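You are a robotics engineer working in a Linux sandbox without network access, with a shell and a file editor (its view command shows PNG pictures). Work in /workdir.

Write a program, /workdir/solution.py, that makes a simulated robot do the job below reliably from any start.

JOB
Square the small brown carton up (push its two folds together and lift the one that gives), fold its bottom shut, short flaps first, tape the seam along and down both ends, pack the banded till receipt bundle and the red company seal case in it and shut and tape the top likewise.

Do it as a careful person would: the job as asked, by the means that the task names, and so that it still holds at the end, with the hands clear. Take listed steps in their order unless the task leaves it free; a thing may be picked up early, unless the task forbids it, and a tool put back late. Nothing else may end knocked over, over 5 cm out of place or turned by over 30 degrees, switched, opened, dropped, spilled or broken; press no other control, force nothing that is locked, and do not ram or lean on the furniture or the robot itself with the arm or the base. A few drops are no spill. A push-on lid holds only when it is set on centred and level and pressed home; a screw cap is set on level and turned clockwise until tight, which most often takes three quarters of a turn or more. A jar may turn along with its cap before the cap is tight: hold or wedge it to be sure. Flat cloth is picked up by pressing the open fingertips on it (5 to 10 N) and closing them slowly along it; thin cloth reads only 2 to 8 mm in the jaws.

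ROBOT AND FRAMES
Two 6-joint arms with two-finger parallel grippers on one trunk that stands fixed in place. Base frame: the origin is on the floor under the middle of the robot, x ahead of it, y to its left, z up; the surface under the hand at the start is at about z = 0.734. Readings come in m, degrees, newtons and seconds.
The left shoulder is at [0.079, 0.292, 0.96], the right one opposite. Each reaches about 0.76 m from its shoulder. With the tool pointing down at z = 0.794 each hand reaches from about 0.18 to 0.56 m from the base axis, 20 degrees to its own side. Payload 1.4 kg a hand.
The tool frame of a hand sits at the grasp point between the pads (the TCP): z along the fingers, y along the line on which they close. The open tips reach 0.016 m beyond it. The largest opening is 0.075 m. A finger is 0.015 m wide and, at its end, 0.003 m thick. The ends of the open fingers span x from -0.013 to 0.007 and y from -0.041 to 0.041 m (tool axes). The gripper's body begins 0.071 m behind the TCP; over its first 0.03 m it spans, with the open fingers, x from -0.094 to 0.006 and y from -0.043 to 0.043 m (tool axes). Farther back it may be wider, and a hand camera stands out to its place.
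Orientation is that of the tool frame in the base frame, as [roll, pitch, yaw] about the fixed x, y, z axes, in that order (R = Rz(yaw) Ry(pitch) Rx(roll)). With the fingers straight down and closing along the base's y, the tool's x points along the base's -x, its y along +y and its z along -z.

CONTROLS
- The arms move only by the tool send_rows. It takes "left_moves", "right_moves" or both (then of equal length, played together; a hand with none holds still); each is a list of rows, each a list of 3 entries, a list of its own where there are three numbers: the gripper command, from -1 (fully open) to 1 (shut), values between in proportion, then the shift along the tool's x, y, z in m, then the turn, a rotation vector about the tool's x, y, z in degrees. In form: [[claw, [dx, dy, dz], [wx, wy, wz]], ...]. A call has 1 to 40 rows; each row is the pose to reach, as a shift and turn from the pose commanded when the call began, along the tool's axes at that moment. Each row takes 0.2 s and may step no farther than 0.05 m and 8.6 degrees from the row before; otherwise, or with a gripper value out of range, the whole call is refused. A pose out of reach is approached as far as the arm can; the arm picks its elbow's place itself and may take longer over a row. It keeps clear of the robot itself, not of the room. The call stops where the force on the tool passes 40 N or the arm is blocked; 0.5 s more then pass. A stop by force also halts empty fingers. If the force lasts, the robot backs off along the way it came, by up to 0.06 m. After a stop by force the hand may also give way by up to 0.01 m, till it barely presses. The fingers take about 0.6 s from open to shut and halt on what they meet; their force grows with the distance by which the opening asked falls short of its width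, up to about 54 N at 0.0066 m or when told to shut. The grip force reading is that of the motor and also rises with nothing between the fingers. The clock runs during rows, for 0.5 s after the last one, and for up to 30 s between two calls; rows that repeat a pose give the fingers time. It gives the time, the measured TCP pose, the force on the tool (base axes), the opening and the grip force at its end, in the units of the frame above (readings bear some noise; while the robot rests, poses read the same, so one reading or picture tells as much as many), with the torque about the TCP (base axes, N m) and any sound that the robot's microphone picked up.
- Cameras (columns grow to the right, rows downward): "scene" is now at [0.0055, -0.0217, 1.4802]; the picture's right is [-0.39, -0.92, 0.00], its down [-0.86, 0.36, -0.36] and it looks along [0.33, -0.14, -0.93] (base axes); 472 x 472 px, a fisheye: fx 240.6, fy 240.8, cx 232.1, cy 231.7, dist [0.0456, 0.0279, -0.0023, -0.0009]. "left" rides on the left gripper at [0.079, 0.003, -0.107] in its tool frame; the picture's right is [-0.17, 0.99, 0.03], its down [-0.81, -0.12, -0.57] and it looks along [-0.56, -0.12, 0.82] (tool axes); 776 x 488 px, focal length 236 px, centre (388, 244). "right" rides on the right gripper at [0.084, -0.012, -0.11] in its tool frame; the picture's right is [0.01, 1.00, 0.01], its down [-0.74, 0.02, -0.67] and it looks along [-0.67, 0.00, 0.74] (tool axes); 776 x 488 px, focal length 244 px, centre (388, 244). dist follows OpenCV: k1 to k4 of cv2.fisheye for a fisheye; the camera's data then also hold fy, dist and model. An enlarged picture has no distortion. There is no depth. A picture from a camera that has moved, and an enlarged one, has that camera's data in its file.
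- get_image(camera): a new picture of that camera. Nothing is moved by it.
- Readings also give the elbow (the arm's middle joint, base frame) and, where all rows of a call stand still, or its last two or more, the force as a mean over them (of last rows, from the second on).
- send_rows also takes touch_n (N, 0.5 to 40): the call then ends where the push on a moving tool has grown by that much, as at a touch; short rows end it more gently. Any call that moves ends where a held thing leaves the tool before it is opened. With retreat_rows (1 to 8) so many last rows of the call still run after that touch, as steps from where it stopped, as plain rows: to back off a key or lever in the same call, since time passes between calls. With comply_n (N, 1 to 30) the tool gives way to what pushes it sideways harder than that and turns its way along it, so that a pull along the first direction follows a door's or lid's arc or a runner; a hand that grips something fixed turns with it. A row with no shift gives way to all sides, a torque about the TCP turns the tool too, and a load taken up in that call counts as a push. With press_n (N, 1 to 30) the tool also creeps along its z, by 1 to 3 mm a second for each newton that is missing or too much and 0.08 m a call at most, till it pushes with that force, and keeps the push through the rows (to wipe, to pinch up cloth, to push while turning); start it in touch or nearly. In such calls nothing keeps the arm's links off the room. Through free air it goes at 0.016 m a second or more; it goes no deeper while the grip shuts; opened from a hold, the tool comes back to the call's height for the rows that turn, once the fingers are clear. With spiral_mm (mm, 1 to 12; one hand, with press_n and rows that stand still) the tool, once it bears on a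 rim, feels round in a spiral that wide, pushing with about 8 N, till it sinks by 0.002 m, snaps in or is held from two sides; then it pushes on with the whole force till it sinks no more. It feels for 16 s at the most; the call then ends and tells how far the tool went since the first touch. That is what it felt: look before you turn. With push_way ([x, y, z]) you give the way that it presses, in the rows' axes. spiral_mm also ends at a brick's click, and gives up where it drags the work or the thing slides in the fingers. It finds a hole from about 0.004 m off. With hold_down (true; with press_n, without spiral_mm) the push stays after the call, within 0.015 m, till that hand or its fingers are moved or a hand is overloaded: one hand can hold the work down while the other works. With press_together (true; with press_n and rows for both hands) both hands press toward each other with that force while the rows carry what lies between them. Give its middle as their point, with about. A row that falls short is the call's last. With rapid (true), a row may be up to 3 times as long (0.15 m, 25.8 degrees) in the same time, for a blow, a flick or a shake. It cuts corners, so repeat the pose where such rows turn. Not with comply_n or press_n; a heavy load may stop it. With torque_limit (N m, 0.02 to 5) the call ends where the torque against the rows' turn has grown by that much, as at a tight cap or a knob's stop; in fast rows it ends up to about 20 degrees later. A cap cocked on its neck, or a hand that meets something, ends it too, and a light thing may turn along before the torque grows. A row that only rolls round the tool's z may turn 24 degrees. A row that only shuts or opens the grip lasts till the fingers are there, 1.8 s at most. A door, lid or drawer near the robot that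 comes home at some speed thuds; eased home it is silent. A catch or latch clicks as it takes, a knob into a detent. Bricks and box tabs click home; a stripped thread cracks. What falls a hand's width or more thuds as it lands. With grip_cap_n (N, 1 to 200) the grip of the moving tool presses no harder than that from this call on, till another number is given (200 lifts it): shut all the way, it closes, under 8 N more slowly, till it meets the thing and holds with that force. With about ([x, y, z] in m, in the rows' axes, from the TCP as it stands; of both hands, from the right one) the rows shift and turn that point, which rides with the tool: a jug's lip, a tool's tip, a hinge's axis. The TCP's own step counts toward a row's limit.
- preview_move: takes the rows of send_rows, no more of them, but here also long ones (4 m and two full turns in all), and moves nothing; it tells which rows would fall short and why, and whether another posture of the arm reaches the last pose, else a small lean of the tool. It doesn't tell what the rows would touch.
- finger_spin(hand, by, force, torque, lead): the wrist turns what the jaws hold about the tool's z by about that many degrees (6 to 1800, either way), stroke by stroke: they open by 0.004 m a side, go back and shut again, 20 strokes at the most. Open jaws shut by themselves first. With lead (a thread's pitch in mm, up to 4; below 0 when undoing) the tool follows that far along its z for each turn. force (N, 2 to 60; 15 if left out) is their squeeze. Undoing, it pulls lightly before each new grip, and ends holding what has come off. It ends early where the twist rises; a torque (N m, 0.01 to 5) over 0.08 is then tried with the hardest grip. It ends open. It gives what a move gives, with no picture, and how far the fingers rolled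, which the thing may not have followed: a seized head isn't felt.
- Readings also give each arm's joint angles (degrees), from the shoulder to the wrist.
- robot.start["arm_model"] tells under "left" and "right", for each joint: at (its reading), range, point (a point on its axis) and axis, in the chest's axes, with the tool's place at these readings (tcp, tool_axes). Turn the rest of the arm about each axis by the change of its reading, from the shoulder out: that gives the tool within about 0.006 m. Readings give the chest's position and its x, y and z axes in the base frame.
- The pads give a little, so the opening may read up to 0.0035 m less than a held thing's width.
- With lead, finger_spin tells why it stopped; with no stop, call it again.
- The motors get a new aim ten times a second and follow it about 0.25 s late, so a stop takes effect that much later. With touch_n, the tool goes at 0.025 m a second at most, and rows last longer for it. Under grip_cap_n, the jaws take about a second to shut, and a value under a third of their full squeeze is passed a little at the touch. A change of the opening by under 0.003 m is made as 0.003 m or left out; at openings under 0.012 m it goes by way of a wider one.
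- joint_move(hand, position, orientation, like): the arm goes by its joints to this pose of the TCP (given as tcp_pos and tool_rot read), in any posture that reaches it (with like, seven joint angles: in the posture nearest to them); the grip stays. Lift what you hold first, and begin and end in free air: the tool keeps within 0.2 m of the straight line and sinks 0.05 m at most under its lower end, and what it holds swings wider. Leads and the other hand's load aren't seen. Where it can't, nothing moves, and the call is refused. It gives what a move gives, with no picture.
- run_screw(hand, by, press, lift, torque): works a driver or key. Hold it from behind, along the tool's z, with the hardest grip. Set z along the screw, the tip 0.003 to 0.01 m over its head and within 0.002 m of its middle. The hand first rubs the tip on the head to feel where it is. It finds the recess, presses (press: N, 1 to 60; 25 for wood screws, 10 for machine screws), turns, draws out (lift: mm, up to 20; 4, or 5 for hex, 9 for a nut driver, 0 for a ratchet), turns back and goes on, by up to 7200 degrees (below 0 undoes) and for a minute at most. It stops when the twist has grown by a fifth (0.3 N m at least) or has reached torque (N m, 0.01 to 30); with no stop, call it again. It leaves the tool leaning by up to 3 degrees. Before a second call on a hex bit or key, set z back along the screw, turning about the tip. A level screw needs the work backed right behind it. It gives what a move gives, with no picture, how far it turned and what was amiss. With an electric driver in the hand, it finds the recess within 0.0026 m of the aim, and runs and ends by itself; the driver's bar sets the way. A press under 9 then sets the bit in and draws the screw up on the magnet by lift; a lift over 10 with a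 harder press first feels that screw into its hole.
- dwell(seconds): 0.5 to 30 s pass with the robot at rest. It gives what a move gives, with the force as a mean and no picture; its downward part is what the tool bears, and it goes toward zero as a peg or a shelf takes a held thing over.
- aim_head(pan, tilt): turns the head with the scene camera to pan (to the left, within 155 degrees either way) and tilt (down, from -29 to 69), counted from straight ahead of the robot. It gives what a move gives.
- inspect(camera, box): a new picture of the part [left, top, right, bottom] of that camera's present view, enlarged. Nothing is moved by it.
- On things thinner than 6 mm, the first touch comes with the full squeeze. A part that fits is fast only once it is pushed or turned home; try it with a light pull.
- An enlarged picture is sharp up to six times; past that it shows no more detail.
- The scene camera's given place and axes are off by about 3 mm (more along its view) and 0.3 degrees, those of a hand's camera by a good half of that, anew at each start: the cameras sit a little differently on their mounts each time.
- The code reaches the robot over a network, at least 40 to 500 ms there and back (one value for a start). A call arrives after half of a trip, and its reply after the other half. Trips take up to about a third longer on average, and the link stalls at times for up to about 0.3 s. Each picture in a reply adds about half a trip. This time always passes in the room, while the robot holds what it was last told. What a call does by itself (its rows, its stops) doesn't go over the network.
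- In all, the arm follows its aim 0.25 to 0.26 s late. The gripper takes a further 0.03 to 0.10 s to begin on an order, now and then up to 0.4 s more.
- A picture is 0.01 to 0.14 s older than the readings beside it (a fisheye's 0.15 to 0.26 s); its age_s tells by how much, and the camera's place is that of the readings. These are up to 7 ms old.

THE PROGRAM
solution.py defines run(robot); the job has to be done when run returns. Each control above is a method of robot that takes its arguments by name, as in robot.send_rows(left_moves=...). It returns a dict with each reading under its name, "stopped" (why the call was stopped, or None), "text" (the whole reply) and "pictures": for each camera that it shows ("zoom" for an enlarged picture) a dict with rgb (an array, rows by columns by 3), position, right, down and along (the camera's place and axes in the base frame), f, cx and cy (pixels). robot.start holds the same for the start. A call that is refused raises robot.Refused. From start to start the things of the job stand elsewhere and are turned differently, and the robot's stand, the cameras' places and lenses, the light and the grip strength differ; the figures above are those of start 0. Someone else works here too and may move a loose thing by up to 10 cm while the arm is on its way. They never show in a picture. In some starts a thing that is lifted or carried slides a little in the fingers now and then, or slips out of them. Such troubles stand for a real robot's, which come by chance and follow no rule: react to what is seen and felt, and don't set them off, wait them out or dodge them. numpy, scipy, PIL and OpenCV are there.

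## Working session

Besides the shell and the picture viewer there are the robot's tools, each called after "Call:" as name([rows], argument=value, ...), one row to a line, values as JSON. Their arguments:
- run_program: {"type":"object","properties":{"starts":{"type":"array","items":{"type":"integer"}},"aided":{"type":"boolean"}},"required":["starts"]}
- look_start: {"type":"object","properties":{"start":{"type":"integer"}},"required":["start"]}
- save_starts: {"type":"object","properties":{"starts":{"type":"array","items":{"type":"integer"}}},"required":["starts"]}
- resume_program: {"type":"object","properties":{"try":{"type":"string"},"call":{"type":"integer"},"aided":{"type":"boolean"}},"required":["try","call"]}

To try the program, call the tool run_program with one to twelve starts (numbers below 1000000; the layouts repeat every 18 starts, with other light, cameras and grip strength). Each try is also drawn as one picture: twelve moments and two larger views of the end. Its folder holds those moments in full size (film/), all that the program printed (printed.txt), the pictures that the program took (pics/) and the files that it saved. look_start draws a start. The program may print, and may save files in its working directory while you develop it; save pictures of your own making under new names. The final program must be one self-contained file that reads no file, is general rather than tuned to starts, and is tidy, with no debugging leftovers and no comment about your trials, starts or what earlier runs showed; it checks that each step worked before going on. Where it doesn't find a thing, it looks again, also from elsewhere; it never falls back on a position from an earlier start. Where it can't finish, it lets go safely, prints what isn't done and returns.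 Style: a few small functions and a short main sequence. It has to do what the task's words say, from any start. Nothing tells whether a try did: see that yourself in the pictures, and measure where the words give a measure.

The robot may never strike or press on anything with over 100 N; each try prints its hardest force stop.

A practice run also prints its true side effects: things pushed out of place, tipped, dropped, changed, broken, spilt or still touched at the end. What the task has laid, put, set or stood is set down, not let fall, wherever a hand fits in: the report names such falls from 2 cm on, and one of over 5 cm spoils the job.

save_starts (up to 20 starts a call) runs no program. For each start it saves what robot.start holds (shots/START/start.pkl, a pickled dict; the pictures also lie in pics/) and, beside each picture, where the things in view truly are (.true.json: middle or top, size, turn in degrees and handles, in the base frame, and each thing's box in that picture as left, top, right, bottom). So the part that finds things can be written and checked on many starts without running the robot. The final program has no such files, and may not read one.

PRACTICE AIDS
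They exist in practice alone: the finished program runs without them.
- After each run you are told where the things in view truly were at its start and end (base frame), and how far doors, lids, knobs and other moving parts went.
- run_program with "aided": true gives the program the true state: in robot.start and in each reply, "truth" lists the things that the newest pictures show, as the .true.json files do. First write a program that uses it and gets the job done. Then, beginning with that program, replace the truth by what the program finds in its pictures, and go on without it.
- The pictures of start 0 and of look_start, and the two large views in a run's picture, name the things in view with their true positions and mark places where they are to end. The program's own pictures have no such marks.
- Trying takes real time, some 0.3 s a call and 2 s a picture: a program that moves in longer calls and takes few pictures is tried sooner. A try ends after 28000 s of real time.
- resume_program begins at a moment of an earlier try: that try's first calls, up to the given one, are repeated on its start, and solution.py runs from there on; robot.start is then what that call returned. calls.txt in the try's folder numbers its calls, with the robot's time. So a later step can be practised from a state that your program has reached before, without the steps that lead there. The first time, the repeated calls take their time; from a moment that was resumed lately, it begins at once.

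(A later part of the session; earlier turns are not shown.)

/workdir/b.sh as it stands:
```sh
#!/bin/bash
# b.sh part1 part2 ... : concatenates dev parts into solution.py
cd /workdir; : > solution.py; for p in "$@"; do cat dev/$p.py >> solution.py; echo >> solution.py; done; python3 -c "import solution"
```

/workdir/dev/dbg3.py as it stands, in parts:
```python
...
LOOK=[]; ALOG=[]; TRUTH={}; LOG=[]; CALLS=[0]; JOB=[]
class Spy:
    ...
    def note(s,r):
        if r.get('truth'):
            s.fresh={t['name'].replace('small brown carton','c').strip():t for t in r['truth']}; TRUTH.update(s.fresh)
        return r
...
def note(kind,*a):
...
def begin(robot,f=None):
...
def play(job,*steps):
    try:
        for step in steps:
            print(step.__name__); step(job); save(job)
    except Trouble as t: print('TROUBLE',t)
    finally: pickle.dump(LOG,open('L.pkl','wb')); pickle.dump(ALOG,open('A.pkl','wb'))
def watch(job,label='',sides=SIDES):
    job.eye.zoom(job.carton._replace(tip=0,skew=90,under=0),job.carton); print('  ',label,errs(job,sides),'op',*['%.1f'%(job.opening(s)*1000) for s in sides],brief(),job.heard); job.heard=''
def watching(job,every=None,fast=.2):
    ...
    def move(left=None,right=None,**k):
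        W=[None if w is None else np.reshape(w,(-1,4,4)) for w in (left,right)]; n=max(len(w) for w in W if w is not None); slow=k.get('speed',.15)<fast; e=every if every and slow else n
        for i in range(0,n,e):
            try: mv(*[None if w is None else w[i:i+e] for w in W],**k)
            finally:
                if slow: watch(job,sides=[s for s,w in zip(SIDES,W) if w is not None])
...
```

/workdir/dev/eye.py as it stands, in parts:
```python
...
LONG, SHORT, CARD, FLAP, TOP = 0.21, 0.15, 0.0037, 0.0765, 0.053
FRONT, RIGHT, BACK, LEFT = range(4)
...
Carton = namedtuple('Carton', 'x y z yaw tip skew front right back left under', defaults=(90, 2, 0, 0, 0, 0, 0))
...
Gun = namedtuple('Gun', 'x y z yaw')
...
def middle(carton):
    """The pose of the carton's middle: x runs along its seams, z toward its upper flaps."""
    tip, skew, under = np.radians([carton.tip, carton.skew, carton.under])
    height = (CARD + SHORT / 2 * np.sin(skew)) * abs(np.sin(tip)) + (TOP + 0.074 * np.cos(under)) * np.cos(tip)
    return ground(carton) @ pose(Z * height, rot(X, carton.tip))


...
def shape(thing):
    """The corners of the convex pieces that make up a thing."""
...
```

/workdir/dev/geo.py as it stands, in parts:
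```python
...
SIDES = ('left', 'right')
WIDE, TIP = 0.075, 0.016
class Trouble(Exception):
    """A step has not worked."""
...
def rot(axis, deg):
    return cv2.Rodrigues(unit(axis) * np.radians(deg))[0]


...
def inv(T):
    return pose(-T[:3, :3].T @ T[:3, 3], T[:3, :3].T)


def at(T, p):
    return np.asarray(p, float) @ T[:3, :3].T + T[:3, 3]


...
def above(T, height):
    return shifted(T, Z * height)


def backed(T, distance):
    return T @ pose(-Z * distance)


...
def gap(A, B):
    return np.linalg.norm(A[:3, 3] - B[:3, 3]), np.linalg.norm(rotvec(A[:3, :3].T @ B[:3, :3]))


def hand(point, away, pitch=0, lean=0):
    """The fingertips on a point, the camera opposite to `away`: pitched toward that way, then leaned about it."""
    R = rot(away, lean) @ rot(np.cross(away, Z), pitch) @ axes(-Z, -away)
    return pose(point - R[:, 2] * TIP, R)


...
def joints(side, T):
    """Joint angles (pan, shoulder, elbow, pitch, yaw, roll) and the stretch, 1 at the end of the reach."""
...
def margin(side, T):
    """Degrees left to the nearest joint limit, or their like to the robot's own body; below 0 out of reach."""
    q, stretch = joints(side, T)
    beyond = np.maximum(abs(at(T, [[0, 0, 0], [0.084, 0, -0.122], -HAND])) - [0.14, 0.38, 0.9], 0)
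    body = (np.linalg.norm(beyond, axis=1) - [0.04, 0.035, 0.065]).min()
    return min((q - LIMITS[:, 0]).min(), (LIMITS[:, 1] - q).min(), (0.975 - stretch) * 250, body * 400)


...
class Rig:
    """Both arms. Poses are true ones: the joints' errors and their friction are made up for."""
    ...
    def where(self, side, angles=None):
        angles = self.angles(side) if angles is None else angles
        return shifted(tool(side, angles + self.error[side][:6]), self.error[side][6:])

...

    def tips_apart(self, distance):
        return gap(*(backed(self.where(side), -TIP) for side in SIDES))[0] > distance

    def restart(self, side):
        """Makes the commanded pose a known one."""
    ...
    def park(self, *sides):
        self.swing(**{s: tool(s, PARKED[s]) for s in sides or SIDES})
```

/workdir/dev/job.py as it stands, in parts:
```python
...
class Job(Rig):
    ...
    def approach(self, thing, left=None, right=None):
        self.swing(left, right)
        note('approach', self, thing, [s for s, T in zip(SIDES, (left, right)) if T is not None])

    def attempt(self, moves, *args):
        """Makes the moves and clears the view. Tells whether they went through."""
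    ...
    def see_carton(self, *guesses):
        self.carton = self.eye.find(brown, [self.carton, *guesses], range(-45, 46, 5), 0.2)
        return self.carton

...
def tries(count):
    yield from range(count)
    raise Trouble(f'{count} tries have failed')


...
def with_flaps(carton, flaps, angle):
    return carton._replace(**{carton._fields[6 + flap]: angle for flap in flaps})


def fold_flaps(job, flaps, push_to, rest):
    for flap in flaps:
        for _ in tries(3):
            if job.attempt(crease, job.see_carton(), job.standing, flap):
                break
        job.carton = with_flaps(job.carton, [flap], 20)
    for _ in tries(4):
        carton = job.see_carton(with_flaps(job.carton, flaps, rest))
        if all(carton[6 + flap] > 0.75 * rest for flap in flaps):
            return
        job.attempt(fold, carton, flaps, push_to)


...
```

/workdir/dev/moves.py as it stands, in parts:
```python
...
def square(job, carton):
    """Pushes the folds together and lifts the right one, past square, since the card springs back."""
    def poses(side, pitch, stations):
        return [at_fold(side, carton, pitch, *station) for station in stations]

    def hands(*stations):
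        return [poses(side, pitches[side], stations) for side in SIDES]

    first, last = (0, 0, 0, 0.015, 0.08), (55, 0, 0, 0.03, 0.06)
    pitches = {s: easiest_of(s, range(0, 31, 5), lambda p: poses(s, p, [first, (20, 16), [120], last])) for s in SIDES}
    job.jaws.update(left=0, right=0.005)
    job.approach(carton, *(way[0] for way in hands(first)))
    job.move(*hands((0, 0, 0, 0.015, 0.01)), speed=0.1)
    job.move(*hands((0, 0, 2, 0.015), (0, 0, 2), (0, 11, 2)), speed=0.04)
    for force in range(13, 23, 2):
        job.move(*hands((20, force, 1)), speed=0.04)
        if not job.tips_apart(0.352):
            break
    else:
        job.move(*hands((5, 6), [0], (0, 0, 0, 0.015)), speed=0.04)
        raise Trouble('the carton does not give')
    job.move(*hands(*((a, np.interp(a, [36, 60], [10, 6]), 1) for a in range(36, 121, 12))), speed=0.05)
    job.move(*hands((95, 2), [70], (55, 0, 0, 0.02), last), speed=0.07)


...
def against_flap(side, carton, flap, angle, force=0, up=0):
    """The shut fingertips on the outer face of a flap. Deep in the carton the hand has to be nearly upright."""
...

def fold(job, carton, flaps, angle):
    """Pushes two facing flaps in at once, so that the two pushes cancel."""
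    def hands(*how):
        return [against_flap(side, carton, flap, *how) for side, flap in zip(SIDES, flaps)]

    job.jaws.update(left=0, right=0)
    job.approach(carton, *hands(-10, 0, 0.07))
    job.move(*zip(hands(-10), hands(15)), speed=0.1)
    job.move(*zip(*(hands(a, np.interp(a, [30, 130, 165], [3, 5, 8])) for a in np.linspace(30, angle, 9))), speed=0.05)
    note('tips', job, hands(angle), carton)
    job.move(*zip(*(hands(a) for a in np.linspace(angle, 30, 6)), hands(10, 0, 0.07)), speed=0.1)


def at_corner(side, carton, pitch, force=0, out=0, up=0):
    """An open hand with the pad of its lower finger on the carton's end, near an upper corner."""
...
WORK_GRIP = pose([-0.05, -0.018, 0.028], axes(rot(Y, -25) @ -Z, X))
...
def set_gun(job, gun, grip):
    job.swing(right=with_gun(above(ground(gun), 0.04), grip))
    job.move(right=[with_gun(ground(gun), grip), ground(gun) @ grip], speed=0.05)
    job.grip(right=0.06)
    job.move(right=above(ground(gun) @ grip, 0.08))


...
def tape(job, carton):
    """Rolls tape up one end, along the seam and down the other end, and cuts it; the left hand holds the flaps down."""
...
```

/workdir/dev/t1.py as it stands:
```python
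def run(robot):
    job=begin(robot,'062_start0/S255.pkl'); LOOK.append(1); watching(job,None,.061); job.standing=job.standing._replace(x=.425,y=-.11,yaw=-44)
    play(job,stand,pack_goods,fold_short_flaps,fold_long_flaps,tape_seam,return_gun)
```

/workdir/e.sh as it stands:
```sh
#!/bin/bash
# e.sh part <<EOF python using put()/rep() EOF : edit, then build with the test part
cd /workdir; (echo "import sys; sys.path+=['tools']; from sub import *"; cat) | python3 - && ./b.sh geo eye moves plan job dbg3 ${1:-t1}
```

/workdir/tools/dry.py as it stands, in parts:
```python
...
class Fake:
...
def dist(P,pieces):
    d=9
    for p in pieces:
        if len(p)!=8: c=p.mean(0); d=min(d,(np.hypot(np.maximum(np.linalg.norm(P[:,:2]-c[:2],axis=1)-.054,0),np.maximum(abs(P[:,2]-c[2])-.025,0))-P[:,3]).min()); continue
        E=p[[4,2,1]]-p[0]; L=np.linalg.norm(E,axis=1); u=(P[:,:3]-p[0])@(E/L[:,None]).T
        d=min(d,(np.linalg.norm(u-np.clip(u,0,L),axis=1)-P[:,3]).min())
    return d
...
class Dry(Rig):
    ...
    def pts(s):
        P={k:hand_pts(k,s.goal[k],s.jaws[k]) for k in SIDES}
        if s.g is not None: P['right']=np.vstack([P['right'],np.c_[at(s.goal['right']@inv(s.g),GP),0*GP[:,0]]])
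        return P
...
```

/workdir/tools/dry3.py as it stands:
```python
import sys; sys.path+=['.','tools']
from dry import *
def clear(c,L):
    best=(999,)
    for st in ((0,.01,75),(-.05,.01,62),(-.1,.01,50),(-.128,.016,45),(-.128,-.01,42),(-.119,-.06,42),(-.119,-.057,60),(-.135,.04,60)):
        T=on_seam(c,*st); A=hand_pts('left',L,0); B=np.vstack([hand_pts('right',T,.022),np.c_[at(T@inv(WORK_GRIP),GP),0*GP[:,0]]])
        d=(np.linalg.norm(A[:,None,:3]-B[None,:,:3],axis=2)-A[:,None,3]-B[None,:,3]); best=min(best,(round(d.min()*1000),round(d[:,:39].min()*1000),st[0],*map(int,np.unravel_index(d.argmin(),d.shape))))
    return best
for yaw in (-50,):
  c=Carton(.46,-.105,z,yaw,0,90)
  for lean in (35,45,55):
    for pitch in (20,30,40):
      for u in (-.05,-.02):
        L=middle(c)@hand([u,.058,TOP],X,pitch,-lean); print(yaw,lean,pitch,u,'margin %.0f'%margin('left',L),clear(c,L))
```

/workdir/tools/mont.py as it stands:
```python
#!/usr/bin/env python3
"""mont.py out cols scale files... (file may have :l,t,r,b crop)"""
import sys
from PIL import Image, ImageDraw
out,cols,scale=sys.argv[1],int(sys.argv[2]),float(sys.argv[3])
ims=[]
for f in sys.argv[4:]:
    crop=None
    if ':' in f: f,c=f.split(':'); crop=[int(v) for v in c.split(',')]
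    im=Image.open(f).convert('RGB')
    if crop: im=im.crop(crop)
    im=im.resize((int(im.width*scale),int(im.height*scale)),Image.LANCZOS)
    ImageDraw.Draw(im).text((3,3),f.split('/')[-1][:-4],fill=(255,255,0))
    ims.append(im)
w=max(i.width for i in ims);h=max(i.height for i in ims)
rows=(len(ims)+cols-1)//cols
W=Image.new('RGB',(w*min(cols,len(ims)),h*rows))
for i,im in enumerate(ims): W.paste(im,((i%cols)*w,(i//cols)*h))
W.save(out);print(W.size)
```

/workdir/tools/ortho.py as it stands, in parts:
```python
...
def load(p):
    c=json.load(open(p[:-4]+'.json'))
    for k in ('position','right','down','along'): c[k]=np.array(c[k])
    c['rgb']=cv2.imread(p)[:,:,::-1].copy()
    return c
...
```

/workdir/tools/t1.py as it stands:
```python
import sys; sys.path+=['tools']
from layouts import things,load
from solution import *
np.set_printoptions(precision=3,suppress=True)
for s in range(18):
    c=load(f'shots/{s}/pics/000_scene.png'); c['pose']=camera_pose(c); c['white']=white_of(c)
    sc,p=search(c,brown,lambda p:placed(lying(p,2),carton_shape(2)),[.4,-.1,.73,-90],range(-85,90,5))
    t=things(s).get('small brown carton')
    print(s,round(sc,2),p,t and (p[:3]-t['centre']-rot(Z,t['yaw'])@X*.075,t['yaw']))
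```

Call:
resume_program(try="062_start0", call=255, aided=true)

```text
start 0: the program ran to its end; ended at 891 s after 130 calls; force stops 0; side effects: none; picture: runs/064_start0/film.png
truly, at the start (base frame, m): small brown carton middle [0.494, -0.112, 0.736], turned -79.0 degrees; banded till receipt bundle middle [0.491, 0.178, 0.761], turned 153.0 degrees; small brown carton inside top [0.45, -0.12, 0.813], turned -79.0 degrees; red company seal case middle [0.581, 0.116, 0.753], turned -116.0 degrees; outgoing goods tray middle [0.558, 0.192, 0.741], turned -117.0 degrees; small brown carton left bottom flap middle [0.405, -0.098, 0.742], turned to 0.0 degrees (shut 90.0, open 0.0); small brown carton front bottom flap middle [0.406, -0.128, 0.736], turned to 0.0 degrees (shut 90.0, open 0.0); small brown carton back bottom flap middle [0.434, -0.276, 0.745], turned to 0.0 degrees (shut 90.0, open 0.0); small brown carton left wall middle [0.488, -0.082, 0.742], turned to 2.0 degrees (shut 90.0, open 0.0); small brown carton back wall middle [0.521, -0.259, 0.745], turned to 178.0 degrees (shut 90.0, open 0.0); small brown carton left top flap middle [0.572, -0.067, 0.742], turned to 0.0 degrees (shut 90.0, open 0.0); small brown carton front top flap middle [0.581, -0.095, 0.736], turned to 0.0 degrees (shut 90.0, open 0.0); small brown carton back top flap middle [0.609, -0.243, 0.745], turned to 0.0 degrees (shut 90.0, open 0.0); red tape gun middle [0.486, -0.45, 0.763], turned 31.0 degrees
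truly, at the end (base frame, m): small brown carton middle [0.482, -0.051, 0.787], turned -47.0 degrees; banded till receipt bundle middle [0.43, -0.103, 0.763], turned -120.0 degrees; red company seal case middle [0.422, -0.11, 0.801], turned 39.0 degrees; red tape gun middle [0.432, -0.626, 0.763], turned 20.0 degrees
truly, parts that move: small brown carton left bottom flap turns from 90 (shut) to 0 (open) degrees: 0 at the start, 0 to 90 on the way, 89.7 at the end; small brown carton front bottom flap turns from 90 (shut) to 0 (open) degrees: 0 at the start, 0 to 90.3 on the way, 90 at the end; small brown carton back bottom flap turns from 90 (shut) to 0 (open) degrees: 0 at the start, 0 to 90.3 on the way, 90.2 at the end; small brown carton left wall turns from 90 (shut) to 0 (open) degrees: 2 at the start, 2 to 87.7 on the way, 87.6 at the end; small brown carton back wall turns from 90 (shut) to 0 (open) degrees: 178 at the start, 92.3 to 178 on the way, 92.4 at the end; small brown carton left top flap turns from 90 (shut) to 0 (open) degrees: 0 at the start, -2.7 to 161.2 on the way, 97.8 at the end; small brown carton front top flap turns from 90 (shut) to 0 (open) degrees: 0 at the start, -16.2 to 0 on the way, -11.8 at the end; small brown carton back top flap turns from 90 (shut) to 0 (open) degrees: 0 at the start, 0 to 1.2 on the way, 1 at the end
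stand
 #259 see 0.94 (0.458 -0.177 0.733 -99 90 90 0 0 0 0 90) | RW=88
    l e[ 1 -4  4] F[ 0  0 -5] op 2.6 FBF=90 FTF=-16 LBF=90 RBF=90 RW=88 [ 0.446 -0.178  0.825] y-96.0 t161 
 #272 see 0.93 (0.418 -0.109 0.733 -44 0 90 1 1 -11 -4 90) | 
 saved 272 t=633
pack_goods
 #278 see 0.93 (0.490 0.179 0.737 153 0.128 0.055 0.042) | ([0.491, 0.178, 0.761], 153.0)
 #279 see 0.94 (0.418 -0.109 0.733 -44 0 90 1 1 -11 -4 90) | 
    l e[-2 -5  0] F[0 0 3] op 74.6 BBF=90 FBF=90 FTF=-12 LBF=90 RBF=90 RW=88 [ 0.423 -0.112  0.787] y-44.0 t90 
    l e[-1  6  4] F[-9 11  3] op 56.2 BBF=90 FBF=90 FTF=-12 LBF=90 RBF=90 RW=88 [ 0.425 -0.107  0.787] y-52.0 t90 
 #294 see 0.93 (0.421 -0.104 0.733 -52 0 90 0 1 -11 -2 90) | 
  lane 1.07
 #298 see 1.00 (0.576 0.117 0.737 64 0.096 0.031 0.027) | ([0.579, 0.117, 0.753], -116.0)
 #299 see 0.94 (0.420 -0.104 0.733 -51 0 90 0 1 -11 -2 90) | 
    l e[-1 -5  2] F[1 0 4] op 59.0 BBF=90 FBF=90 FTF=-12 LBF=90 RBF=90 RW=88 [ 0.425 -0.107  0.787] y-52.0 t90 
    l e[2 0 9] F[-7  8  3] op 36.1 BBF=90 FBF=90 FTF=-12 LBF=90 RBF=90 RW=88 [ 0.425 -0.107  0.787] y-52.0 t90 
 #314 see 0.94 (0.421 -0.104 0.733 -52 0 90 0 1 -11 -2 90) | 
  lane 0.57
 saved 315 t=718
fold_short_flaps
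 #316 see 0.94 (0.421 -0.104 0.733 -52 0 90 -0 1 -10 -2 90) | 
 #327 see 0.93 (0.421 -0.110 0.733 -46 0 90 0 1 -11 20 90) | 
 #338 see 0.93 (0.427 -0.106 0.733 -47 0 90 0 19 -10 20 90) | 
    l e[ 47 -52  13] F[-1  1  1] r e[-35  28  -8] F[ 8 10  0] op 0.0 0.0 FBF=90 FTF=-12 LBF=90 LTF=161 RBF=90 RTF=161 RW=88 [ 0.429 -0.108  0.787] y-47.0 t90 
   tips [-94. -23.  11.] [ 97. -24.   7.] aim [-95. -22.  14.]
 #350 see 0.95 (0.425 -0.106 0.733 -46 0 90 0 34 -11 20 90) | 
    l e[ 49 -51  13] F[0 0 1] r e[-36  26  -8] F[8 9 0] op 0.0 0.0 FBF=90 FTF=-12 LBF=90 LTF=161 RBF=90 RTF=161 RW=88 [ 0.429 -0.107  0.787] y-47.0 t90 
   tips [-93. -21.  11.] [ 98. -25.   7.] aim [-95. -22.  14.]
 #362 see 0.95 (0.425 -0.105 0.733 -46 0 90 1 35 -11 20 90) | 
    l e[ 48 -52  13] F[0 1 2] r e[-36  26  -8] F[ 7  7 -1] op 0.0 0.0 FBF=90 FTF=-12 LBF=90 LTF=161 RBF=90 RTF=161 RW=88 [ 0.428 -0.107  0.787] y-47.0 t90 
   tips [-94. -22.  11.] [ 98. -25.   8.] aim [-95. -22.  14.]
 #374 see 0.93 (0.424 -0.104 0.733 -47 0 90 1 35 -11 20 90) | 
    l e[ 48 -51  14] F[0 1 1] r e[-36  26  -8] F[ 6  8 -1] op 0.0 0.0 FBF=90 FTF=-12 LBF=90 LTF=161 RBF=90 RTF=161 RW=88 [ 0.427 -0.106  0.787] y-47.0 t90 
   tips [-94. -21.  12.] [ 97. -25.   7.] aim [-95. -22.  14.]
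TROUBLE 4 tries have failed
```

```bash
cd /workdir && d=runs/064_start0; ls -v $d/pics | grep png | tr '\n' ' ' | sed 's/.png//g'; python3 - <<'E'
import pickle,cv2,numpy as np,glob
d='/workdir/runs/064_start0'
A=pickle.load(open(d+'/A.pkl','rb')); print([(i,a['move'],a['p']['name']) for i,a in enumerate(A)])
E
```

```text
308_zoom 312_zoom 315_left 316_zoom 319_zoom 326_zoom 328_scene 329_zoom 331_scene 332_zoom 333_zoom 336_left 337_zoom 339_zoom 344_zoom 349_zoom 350_zoom 352_scene 353_zoom 354_zoom 357_left 358_zoom 360_zoom 365_zoom 370_zoom 371_zoom 372_zoom 375_right 376_zoom 383_zoom 386_right 387_zoom 395_zoom 398_left 400_right 401_zoom 404_zoom 408_zoom 411_left 413_right 414_zoom 417_zoom 420_zoom 423_left 425_right 426_zoom 430_zoom 433_zoom 436_left 438_right 439_zoom 442_zoom [(0, 'stand_up', 'left'), (1, 'stand_up', 'scene'), (2, 'pack', 'left'), (3, 'pack', 'scene'), (4, 'lane', 'scene'), (5, 'pack', 'left'), (6, 'pack', 'scene'), (7, 'lane', 'scene'), (8, 'crease', 'right'), (9, 'crease', 'scene'), (10, 'crease', 'right'), (11, 'crease', 'scene'), (12, 'fold', 'left'), (13, 'fold', 'right'), (14, 'fold', 'scene'), (15, 'fold', 'left'), (16, 'fold', 'right'), (17, 'fold', 'scene'), (18, 'fold', 'left'), (19, 'fold', 'right'), (20, 'fold', 'scene'), (21, 'fold', 'left'), (22, 'fold', 'right'), (23, 'fold', 'scene')]
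```

```bash
cd /workdir && d=runs/064_start0/pics; tools/mont.py /tmp/m.png 3 0.8 $d/{344,349,365,370,395,408}_zoom.png
```

```text
(1131, 754)
```

View /tmp/m.png

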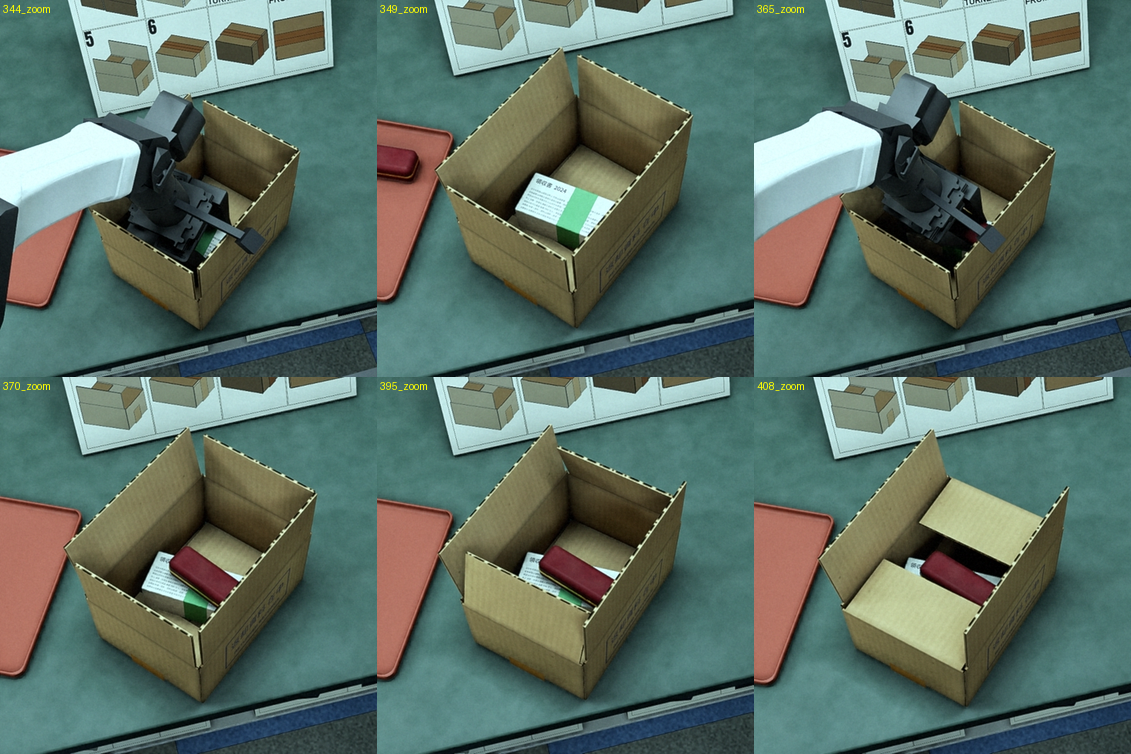

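```bash
cd /workdir && ./e.sh <<'E'
put('moves','''def fold(job, carton, flaps, angle):
    """Pushes two facing flaps in at once, so that the two pushes cancel."""
    def hands(*how):
        return [against_flap(side, carton, flap, *how) for side, flap in zip(SIDES, flaps)]

    job.jaws.update(left=0, right=0)
    job.approach(carton, *hands(-20, 0, 0.07))
    job.move(*zip(hands(-20), hands(15)), speed=0.1)
    job.move(*zip(*(hands(a, np.interp(a, [30, 130, 165], [3, 5, 8])) for a in np.linspace(30, angle, 9))), speed=0.05)
    note('tips', job, hands(angle), carton)
    left_over = abs(span(*map(job.where, SIDES)) - span(*hands(angle)))
    job.move(*zip(*(hands(a) for a in np.linspace(angle, 30, 6)), hands(10, 0, 0.07)), speed=0.1)
    if left_over > 0.015:
        raise Trouble('the flaps have not gone all the way')'''.replace('-20','-10'))
rep('moves','if not job.tips_apart(0.352):','if span(*map(job.where, SIDES)) < 0.352:')
rep('geo','''    def tips_apart(self, distance):
        return gap(*(backed(self.where(side), -TIP) for side in SIDES))[0] > distance

''','','''def hand(point''','''def span(left, right):
    """The distance between the fingertips of the two hands."""
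    return gap(backed(left, -TIP), backed(right, -TIP))[0]


def hand(point''')
rep('eye','span','radius')
put('job','''def fold_flaps(job, flaps, push_to, rest):
    for flap in flaps:
        for _ in tries(3):
            if job.attempt(crease, job.see_carton(), job.standing, flap):
                break
        job.carton = with_flaps(job.carton, [flap], 20)
    for _ in tries(3):
        if job.attempt(fold, job.see_carton(), flaps, push_to):
            break
    job.carton = with_flaps(job.carton, flaps, rest)''')
open('dev/t1.py','w').write('''def run(robot):
    job=begin(robot,'064_start0/S315.pkl'); LOOK.append(1); watching(job,None,.055); job.carton=with_flaps(job.carton,(LEFT,RIGHT),90); CALLS[0]=353
    play(job,fold_long_flaps,tape_seam,return_gun)
''')
E
```

```text
(no output)
```

Call:
resume_program(try="064_start0", call=350, aided=true)

```text
start 0: the program ran to its end; ended at 1052 s after 101 calls; force stops 0; side effects: none; picture: runs/065_start0/film.png
truly, at the start (base frame, m): small brown carton middle [0.494, -0.112, 0.736], turned -79.0 degrees; banded till receipt bundle middle [0.491, 0.178, 0.761], turned 153.0 degrees; small brown carton inside top [0.45, -0.12, 0.813], turned -79.0 degrees; red company seal case middle [0.581, 0.116, 0.753], turned -116.0 degrees; outgoing goods tray middle [0.558, 0.192, 0.741], turned -117.0 degrees; small brown carton left bottom flap middle [0.405, -0.098, 0.742], turned to 0.0 degrees (shut 90.0, open 0.0); small brown carton front bottom flap middle [0.406, -0.128, 0.736], turned to 0.0 degrees (shut 90.0, open 0.0); small brown carton back bottom flap middle [0.434, -0.276, 0.745], turned to 0.0 degrees (shut 90.0, open 0.0); small brown carton left wall middle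 [0.488, -0.082, 0.742], turned to 2.0 degrees (shut 90.0, open 0.0); small brown carton back wall middle [0.521, -0.259, 0.745], turned to 178.0 degrees (shut 90.0, open 0.0); small brown carton left top flap middle [0.572, -0.067, 0.742], turned to 0.0 degrees (shut 90.0, open 0.0); small brown carton front top flap middle [0.581, -0.095, 0.736], turned to 0.0 degrees (shut 90.0, open 0.0); small brown carton back top flap middle [0.609, -0.243, 0.745], turned to 0.0 degrees (shut 90.0, open 0.0); red tape gun middle [0.486, -0.45, 0.763], turned 31.0 degrees
truly, at the end (base frame, m): small brown carton middle [0.465, -0.015, 0.787], turned -36.0 degrees; red company seal case middle [0.478, -0.149, 0.756], turned 56.0 degrees
truly, parts that move: small brown carton left bottom flap turns from 90 (shut) to 0 (open) degrees: 0 at the start, 0 to 89.8 on the way, 89.7 at the end; small brown carton front bottom flap turns from 90 (shut) to 0 (open) degrees: 0 at the start, 0 to 90.1 on the way, 90.1 at the end; small brown carton back bottom flap turns from 90 (shut) to 0 (open) degrees: 0 at the start, 0 to 90.1 on the way, 90 at the end; small brown carton left wall turns from 90 (shut) to 0 (open) degrees: 2 at the start, 2 to 87.7 on the way, 87.6 at the end; small brown carton back wall turns from 90 (shut) to 0 (open) degrees: 178 at the start, 92.3 to 178 on the way, 92.4 at the end; small brown carton left top flap turns from 90 (shut) to 0 (open) degrees: 0 at the start, -2.7 to 161 on the way, 90.8 at the end; small brown carton front top flap turns from 90 (shut) to 0 (open) degrees: 0 at the start, -16.2 to 90.4 on the way, 90.3 at the end; small brown carton back top flap turns from 90 (shut) to 0 (open) degrees: 0 at the start, -1.1 to 90.3 on the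 way, 90.3 at the end
fold_long_flaps
 #354 see 0.94 (0.426 -0.106 0.733 -47 0 90 0 89 -11 90 90) | 
 #365 see 0.93 (0.425 -0.113 0.733 -44 0 90 0 88 19 90 90) | 
 #376 see 0.92 (0.427 -0.112 0.733 -43 0 90 16 88 19 90 90) | 
    l e[ 4 -7 26] F[1 0 6] r e[19 14 18] F[-4 -3  4] op 0.0 0.0 BTF=82 FTF=81 LBF=90 LTF=91 RBF=90 RTF=90 RW=88 [ 0.431 -0.114  0.787] y-44.0 t90 
   tips [-25.  29.  60.] [-22. -20.  57.] aim [-22.  27.  53.]
 saved 387 t=888
tape_seam
 #388 see 0.68 (0.430 -0.623 0.733 20) | ([0.432, -0.626, 0.763], 20.0)
    l e[ 44 -59  61] F[ 1  0 16] op 74.1 BTF=90 FTF=90 LBF=90 LTF=91 RBF=90 RTF=90 RW=88 [ 0.431 -0.114  0.787] y-44.0 t90 
    r e[ 26 -30 -13] F[  4  -4 -11] op 21.8 BTF=90 FTF=90 LBF=90 LTF=91 RBF=90 RTF=90 RW=88 [ 0.431 -0.114  0.787] y-44.0 t90  rip, rip
    r e[ 2 -1  6] F[ 7 -1  4] op 21.8 BTF=90 FTF=90 LBF=90 LTF=91 RBF=90 RTF=90 RW=88 [ 0.431 -0.114  0.787] y-44.0 t90  rip, rip
    r e[ 4 -8 -1] F[ 0 -8  1] op 21.8 BTF=90 FTF=90 LBF=90 LTF=91 RBF=90 RTF=90 RW=88 [ 0.431 -0.114  0.787] y-44.0 t90  rip, rip, rip, rip, rip, rip rip, rip, rip
    r e[-15  26  -7] F[-5 10 -4] op 21.8 BTF=90 FTF=90 LBF=90 LTF=91 RBF=90 RTF=90 RW=88 [ 0.431 -0.114  0.787] y-44.0 t90  rip rip
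    r e[-16  16 -12] F[-2 10 -3] op 21.8 BTF=90 FTF=90 LTF=91 RBF=90 RTF=90 RW=88 [ 0.431 -0.114  0.787] y-44.0 t90  snap
    r e[-4 -1  0] F[-1  0  4] op 21.8 BTF=90 FTF=90 LBF=90 LTF=91 RBF=90 RTF=90 RW=88 [ 0.421 -0.078  0.787] y-36.0 t90  thud
 #431 see 0.88 (0.417 -0.076 0.733 -36 0 90 80 90 87 90 90) | 
  lane [0.32 0.37 0.36 0.35 0.35 0.39 0.4  0.43 0.46 0.49 0.49 0.51 0.52 0.54 0.56 0.6  0.58 0.58 0.6  0.6  0.61 0.63 0.65]
  lane [0.4  0.33 0.29]
 saved 436 t=1022
return_gun
 #437 see 0.66 (0.437 -0.622 0.733 19) | ([0.438, -0.625, 0.763], 19.0)
    r e[0 2 2] F[0 0 3] op 21.8 BBF=90 BTF=90 FTF=90 RBF=90 RTF=90 RW=88 [ 0.421 -0.078  0.787] y-36.0 t90 
 #451 see 0.66 (0.482 -0.445 0.733 31) | 
 saved 451 t=1051
```

View /workdir/runs/065_start0/film.png

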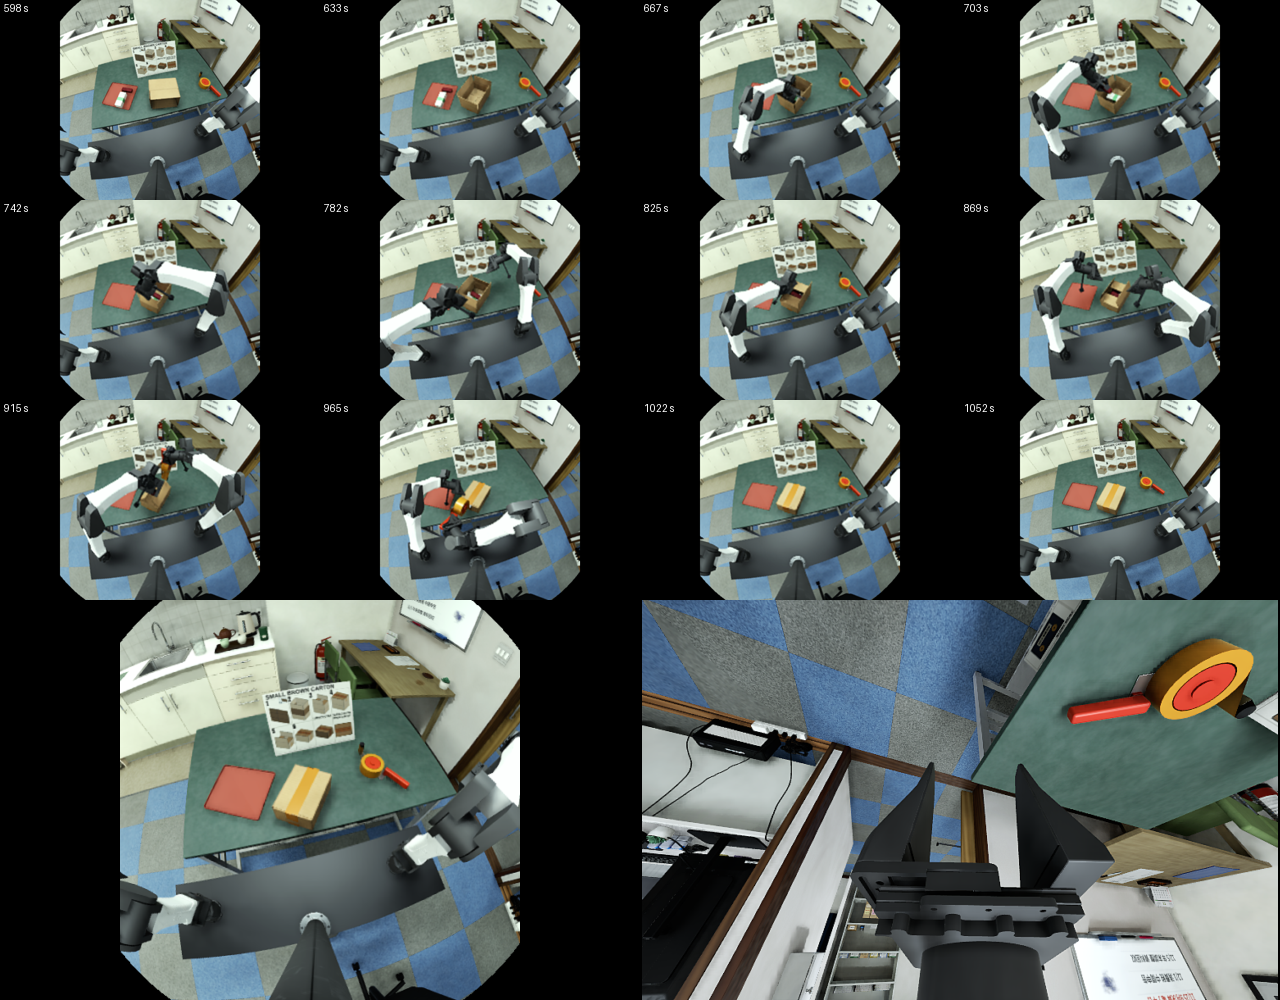

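```bash
cd /workdir && sed -n 412,432p runs/065_start0/calls.txt | tr '\n' ';'; python3 - <<'E'
import sys; sys.path+=['.','tools']
from dry import *
class D2(Dry):
    def move(s,*a,**k): s.n+=1; s.d=[9,9]; super().move(*a,**k); print(s.n,np.round(np.multiply(s.d,1000)),end='; ')
    def row(s,side,T):
        r=Rig.row(s,side,T); P=s.pts()
        for i,k in enumerate(SIDES): s.d[i]=min(s.d[i],dist(P[k],shape(c)))
        return r
c=Carton(.427,-.112,z,-43,0,90,90,90,90,90,90); j=D2(Fake()); j.n=0; j.g=WORK_GRIP; tape(j,c); set_gun(j,Gun(.43,-.62,z,20),WORK_GRIP); j.park()
E
```

```text
412 948.6 s send_rows;413 957.6 s send_rows;414 961.3 s send_rows;415 961.8 s inspect;416 965.2 s send_rows;417 968.6 s send_rows;418 969.0 s inspect;419 972.6 s send_rows;420 973.0 s inspect;421 974.7 s send_rows;422 980.4 s send_rows;423 983.1 s send_rows;424 985.8 s send_rows;425 993.1 s send_rows;426 995.9 s send_rows;427 996.3 s inspect;428 999.1 s send_rows;429 1001.1 s send_rows;430 1006.2 s send_rows;431 1006.6 s inspect;432 1007.5 s inspect;1 [524. 222.]; 2 [88. 44.]; 3 [ 0. 44.]; 4 [0. 0.]; 5 [0. 0.]; 6 [0. 1.]; 7 [0. 0.]; 8 [18.  0.]; 9 [0. 0.]; 10 [0. 0.]; 11 [0. 0.]; 12 [0. 0.]; 13 [0. 0.]; 14 [ 0. 20.]; 15 [ 0. 20.]; 16 [ 0. 44.]; 17 [87. 62.]; 18 [ 87. 108.]; 19 [ 87. 304.]; 20 [ 87. 304.]; 21 [ 93. 212.]; 
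```

```bash
cd /workdir && ./e.sh <<'E'
open('dev/t1.py','w').write('''def run(robot):
    job=begin(robot,'065_start0/S387.pkl'); watch(job)
''')
E
```

```text
(no output)
```

Call:
resume_program(try="065_start0", call=422, aided=true)

```text
start 0: the program ran to its end; ended at 985 s after 4 calls; force stops 0; side effects: returns front top is still touched; returns gun is still touched; picture: runs/066_start0/film.png
truly, at the start (base frame, m): small brown carton middle [0.494, -0.112, 0.736], turned -79.0 degrees; banded till receipt bundle middle [0.491, 0.178, 0.761], turned 153.0 degrees; small brown carton inside top [0.45, -0.12, 0.813], turned -79.0 degrees; red company seal case middle [0.581, 0.116, 0.753], turned -116.0 degrees; outgoing goods tray middle [0.558, 0.192, 0.741], turned -117.0 degrees; small brown carton left bottom flap middle [0.405, -0.098, 0.742], turned to 0.0 degrees (shut 90.0, open 0.0); small brown carton front bottom flap middle [0.406, -0.128, 0.736], turned to 0.0 degrees (shut 90.0, open 0.0); small brown carton back bottom flap middle [0.434, -0.276, 0.745], turned to 0.0 degrees (shut 90.0, open 0.0); small brown carton left wall middle [0.488, -0.082, 0.742], turned to 2.0 degrees (shut 90.0, open 0.0); small brown carton back wall middle [0.521, -0.259, 0.745], turned to 178.0 degrees (shut 90.0, open 0.0); small brown carton left top flap middle [0.572, -0.067, 0.742], turned to 0.0 degrees (shut 90.0, open 0.0); small brown carton front top flap middle [0.581, -0.095, 0.736], turned to 0.0 degrees (shut 90.0, open 0.0); small brown carton back top flap middle [0.609, -0.243, 0.745], turned to 0.0 degrees (shut 90.0, open 0.0); red tape gun middle [0.486, -0.45, 0.763], turned 31.0 degrees
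truly, at the end (base frame, m): small brown carton middle [0.482, -0.057, 0.787], turned -44.0 degrees; small brown carton left top flap middle [0.382, -0.066, 0.833], turned to 90.9 degrees (shut 90.0, open 0.0); small brown carton front top flap middle [0.455, -0.085, 0.837], turned to 90.3 degrees (shut 90.0, open 0.0); red tape gun middle [0.528, -0.226, 1.002], turned -55.0 degrees; small brown carton left wall middle [0.353, -0.041, 0.787], turned to 87.6 degrees (shut 90.0, open 0.0); small brown carton back top flap middle [0.406, -0.144, 0.837], turned to 90.3 degrees (shut 90.0, open 0.0); small brown carton left bottom flap middle [0.382, -0.066, 0.74], turned to 89.7 degrees (shut 90.0, open 0.0); small brown carton right top flap middle [0.479, -0.163, 0.833], turned to 90.4 degrees (shut 90.0, open 0.0); small brown carton back wall middle [0.38, -0.172, 0.787], turned to 92.4 degrees (shut 90.0, open 0.0); small brown carton right wall middle [0.508, -0.189, 0.787], turned to 87.6 degrees (shut 90.0, open 0.0); outgoing goods tray middle [0.557, 0.193, 0.741], turned -117.0 degrees; carton leaflet middle [0.807, -0.209, 0.867], turned -89.0 degrees
truly, parts that move: small brown carton left bottom flap turns from 90 (shut) to 0 (open) degrees: 0 at the start, 0 to 89.7 on the way, 89.7 at the end; small brown carton front bottom flap turns from 90 (shut) to 0 (open) degrees: 0 at the start, 0 to 0 on the way, 0 at the end; small brown carton back bottom flap turns from 90 (shut) to 0 (open) degrees: 0 at the start, 0 to 0 on the way, 0 at the end; small brown carton left wall turns from 90 (shut) to 0 (open) degrees: 2 at the start, 2 to 87.7 on the way, 87.6 at the end; small brown carton back wall turns from 90 (shut) to 0 (open) degrees: 178 at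 the start, 92.3 to 178 on the way, 92.4 at the end; small brown carton left top flap turns from 90 (shut) to 0 (open) degrees: 0 at the start, 0 to 91 on the way, 90.9 at the end; small brown carton front top flap turns from 90 (shut) to 0 (open) degrees: 0 at the start, -11.8 to 90.4 on the way, 90.3 at the end; small brown carton back top flap turns from 90 (shut) to 0 (open) degrees: 0 at the start, -1.1 to 90.3 on the way, 90.3 at the end
    l e[0 0 0] F[0 0 2] r e[0 0 0] F[ 1  0 -1] op 0.0 21.8 BTF=90 FTF=90 LBF=90 LTF=91 RBF=90 RTF=90 RW=88 [ 0.431 -0.114  0.787] y-44.0 t90
```

```bash
cd /workdir && tools/mont.py /tmp/m.png 3 0.9 $(ls -v runs/065_start0/pics/*zoom.png | tail -n 11 | head -2) $(ls -v runs/066_start0/pics/*zoom.png | tail -n 1)
```

```text
(1272, 424)
```

View /tmp/m.png

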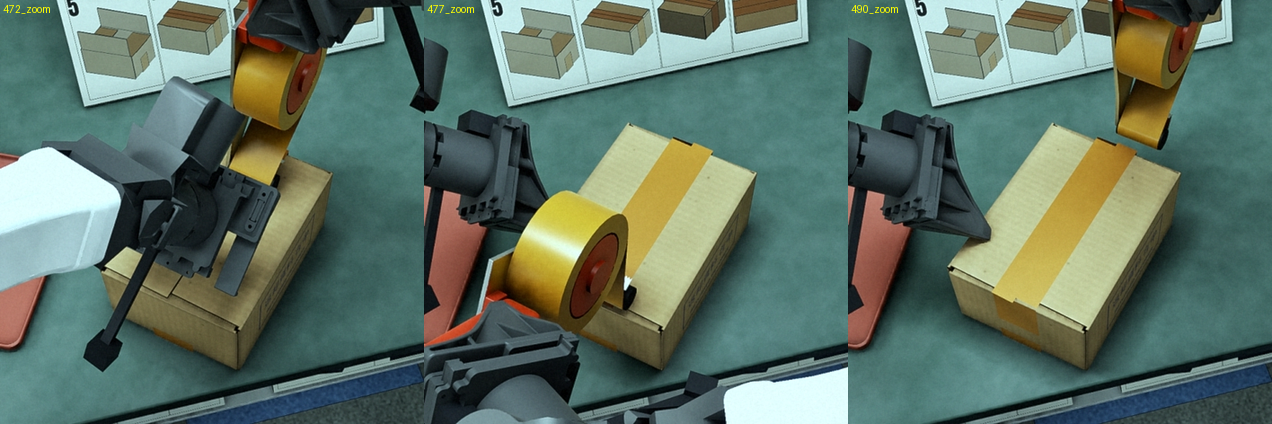

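```bash
cd /workdir && ./e.sh <<'E'
open('dev/t1.py','w').write('''def run(robot):
    job=begin(robot,'065_start0/S387.pkl'); job.jaws.update(left=0,right=0); T=job.where('left'); M=inv(middle(job.carton))
    for h in (0,.008,.016,.03):
        job.move(left=above(T,h),speed=.03); watch(job,(at(M@job.where('left'),Z*TIP)*1000).round(),['left'])
    print((M@T)[:3,2])
''')
E
```

```text
(no output)
```

Call:
resume_program(try="065_start0", call=422, aided=true)

```text
start 0: the program ran to its end; ended at 993 s after 11 calls; force stops 0; side effects: returns front top is still touched; returns gun is still touched; picture: runs/067_start0/film.png
truly, at the start (base frame, m): small brown carton middle [0.494, -0.112, 0.736], turned -79.0 degrees; banded till receipt bundle middle [0.491, 0.178, 0.761], turned 153.0 degrees; small brown carton inside top [0.45, -0.12, 0.813], turned -79.0 degrees; red company seal case middle [0.581, 0.116, 0.753], turned -116.0 degrees; outgoing goods tray middle [0.558, 0.192, 0.741], turned -117.0 degrees; small brown carton left bottom flap middle [0.405, -0.098, 0.742], turned to 0.0 degrees (shut 90.0, open 0.0); small brown carton front bottom flap middle [0.406, -0.128, 0.736], turned to 0.0 degrees (shut 90.0, open 0.0); small brown carton back bottom flap middle [0.434, -0.276, 0.745], turned to 0.0 degrees (shut 90.0, open 0.0); small brown carton left wall middle [0.488, -0.082, 0.742], turned to 2.0 degrees (shut 90.0, open 0.0); small brown carton back wall middle [0.521, -0.259, 0.745], turned to 178.0 degrees (shut 90.0, open 0.0); small brown carton left top flap middle [0.572, -0.067, 0.742], turned to 0.0 degrees (shut 90.0, open 0.0); small brown carton front top flap middle [0.581, -0.095,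 0.736], turned to 0.0 degrees (shut 90.0, open 0.0); small brown carton back top flap middle [0.609, -0.243, 0.745], turned to 0.0 degrees (shut 90.0, open 0.0); red tape gun middle [0.486, -0.45, 0.763], turned 31.0 degrees
truly, at the end (base frame, m): small brown carton middle [0.48, -0.049, 0.799], turned -43.0 degrees; banded till receipt bundle middle [0.432, -0.103, 0.771], turned -117.0 degrees; small brown carton front top flap middle [0.452, -0.08, 0.847], turned to 90.3 degrees (shut 90.0, open 0.0); small brown carton left top flap middle [0.379, -0.061, 0.841], turned to 90.8 degrees (shut 90.0, open 0.0); red tape gun middle [0.528, -0.226, 1.002], turned -55.0 degrees; small brown carton left wall middle [0.351, -0.033, 0.796], turned to 87.6 degrees (shut 90.0, open 0.0); small brown carton back top flap middle [0.403, -0.14, 0.841], turned to 90.3 degrees (shut 90.0, open 0.0); small brown carton left bottom flap middle [0.381, -0.056, 0.748], turned to 89.7 degrees (shut 90.0, open 0.0); small brown carton front bottom flap middle [0.455, -0.074, 0.746], turned to 90.0 degrees (shut 90.0, open 0.0); small brown carton right top flap middle [0.476, -0.158, 0.838], turned to 90.4 degrees (shut 90.0, open 0.0); small brown carton back wall middle [0.378, -0.164, 0.789], turned to 92.4 degrees (shut 90.0, open 0.0); small brown carton right wall middle [0.506, -0.18, 0.791], turned to 87.6 degrees (shut 90.0, open 0.0); outgoing goods tray middle [0.557, 0.193, 0.741], turned -117.0 degrees; carton leaflet middle [0.807, -0.209, 0.867], turned -89.0 degrees
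truly, parts that move: small brown carton left bottom flap turns from 90 (shut) to 0 (open) degrees: 0 at the start, 0 to 89.7 on the way, 89.7 at the end; small brown carton front bottom flap turns from 90 (shut) to 0 (open) degrees: 0 at the start, 0 to 90 on the way, 90 at the end; small brown carton back bottom flap turns from 90 (shut) to 0 (open) degrees: 0 at the start, 0 to 0 on the way, 0 at the end; small brown carton left wall turns from 90 (shut) to 0 (open) degrees: 2 at the start, 2 to 87.6 on the way, 87.6 at the end; small brown carton back wall turns from 90 (shut) to 0 (open) degrees: 178 at the start, 92.4 to 178 on the way, 92.4 at the end; small brown carton left top flap turns from 90 (shut) to 0 (open) degrees: 0 at the start, 0 to 90.9 on the way, 90.8 at the end; small brown carton front top flap turns from 90 (shut) to 0 (open) degrees: 0 at the start, 0 to 90.3 on the way, 90.3 at the end; small brown carton back top flap turns from 90 (shut) to 0 (open) degrees: 0 at the start, 0 to 90.3 on the way, 90.3 at the end
   [-53.  61.  51.] l e[1 0 0] F[2 0 0] op 0.0 BTF=90 FTF=90 LBF=90 LTF=91 RTF=90 RW=88 [ 0.431 -0.114  0.787] y-44.0 t90 
   [-54.  61.  52.] l e[ 0  1 -7] F[-1  0 -7] op 0.0 BTF=90 FTF=90 LBF=90 LTF=91 RTF=90 RW=88 [ 0.43  -0.114  0.787] y-44.0 t90 
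   [-57.  61.  53.] l e[ -2   3 -14] F[ 0 -1 -7] op 0.0 BTF=90 FTF=90 LBF=90 LTF=91 RTF=90 RW=88 [ 0.429 -0.111  0.787] y-43.0 t90 
   [-58.  61.  65.] l e[ -2   4 -16] F[-1  0 -8] op 0.0 BTF=90 FBF=90 FTF=90 LBF=90 LTF=91 RTF=90 RW=88 [ 0.428 -0.107  0.794] y-43.0 t94 
[ 0.496 -0.618 -0.61 ]
```

```bash
cd /workdir && cat >> tools/dry3.py <<'E'
print()
for turn,pitch in ((60,55),(60,60),(75,55),(75,60),(90,50),(90,55)):
  o=[]
  for c in (Carton(.42,-.1,z,-44,0,90),Carton(.42,-.1,z,-44,0,90,under=90),Carton(.45,-.16,z,-46,0,90),Carton(.45,-.16,z,-46,0,90,under=90)):
    L=middle(c)@hand([-.04,.058,TOP],rot(Z,-turn)@X,pitch); o.append((round(min(margin('left',T) for T in (L,above(L,.09),loaded0('left',L,-16*Z)))),clear(c,L)[:2]))
  print(turn,pitch,o,joints('left',L)[0].round())
E
sed -i 's/^from dry import \*/from solution import loaded as loaded0\nfrom dry import */; s/^for yaw in (-50,):/for yaw in ():/; s/hand_pts(.left.,L,0)/hand_pts("left",L,.03)/' tools/dry3.py; python3 tools/dry3.py
```

```text
60 55 [(11, (23, 70)), (28, (23, 70)), (-13, (23, 70)), (1, (23, 70))] [-32.  58.  59.  42. -52.  64.]
60 60 [(16, (24, 75)), (30, (24, 75)), (-8, (24, 75)), (6, (24, 75))] [-31.  57.  63.  36. -57.  63.]
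75 55 [(-19, (26, 77)), (1, (26, 77)), (-40, (26, 77)), (-26, (26, 77))] [-31.  80.  14.  85. -55.  89.]
75 60 [(-21, (26, 84)), (0, (26, 84)), (-38, (26, 84)), (-26, (26, 84))] [-30.  81.  14.  86. -60.  92.]
90 50 [(-36, (29, 78)), (-25, (29, 78)), (-63, (29, 78)), (-50, (29, 78))] [-33.  80.  14. 101. -48. 110.]
90 55 [(-38, (30, 86)), (-28, (30, 86)), (-64, (30, 86)), (-52, (30, 86))] [-32.  82.  14. 104. -53. 114.]
```

```bash
cd /workdir && sed -i 's/for turn,pitch in .*/for turn,pitch in ((50,55),(50,60),(45,60),(40,60),(40,65)):/; s/hand_pts("left",L,.03)/hand_pts("left",L,.0)/' tools/dry3.py; python3 tools/dry3.py
```

```text
50 55 [(27, (20, 61)), (40, (20, 65)), (2, (20, 64)), (17, (20, 65))] [-33.  50.  76.  22. -47.  49.]
50 60 [(34, (26, 67)), (35, (26, 70)), (10, (26, 72)), (24, (26, 72))] [-32.  49.  81.  14. -51.  46.]
45 60 [(39, (22, 63)), (39, (22, 64)), (17, (22, 69)), (32, (22, 68))] [-32.  46.  87.   5. -48.  40.]
40 60 [(43, (19, 60)), (43, (19, 60)), (24, (19, 66)), (39, (19, 64))] [-33.  44.  92.  -2. -44.  34.]
40 65 [(39, (23, 68)), (39, (23, 66)), (33, (23, 68)), (41, (23, 68))] [-32.  44.  96. -12. -47.  30.]
```

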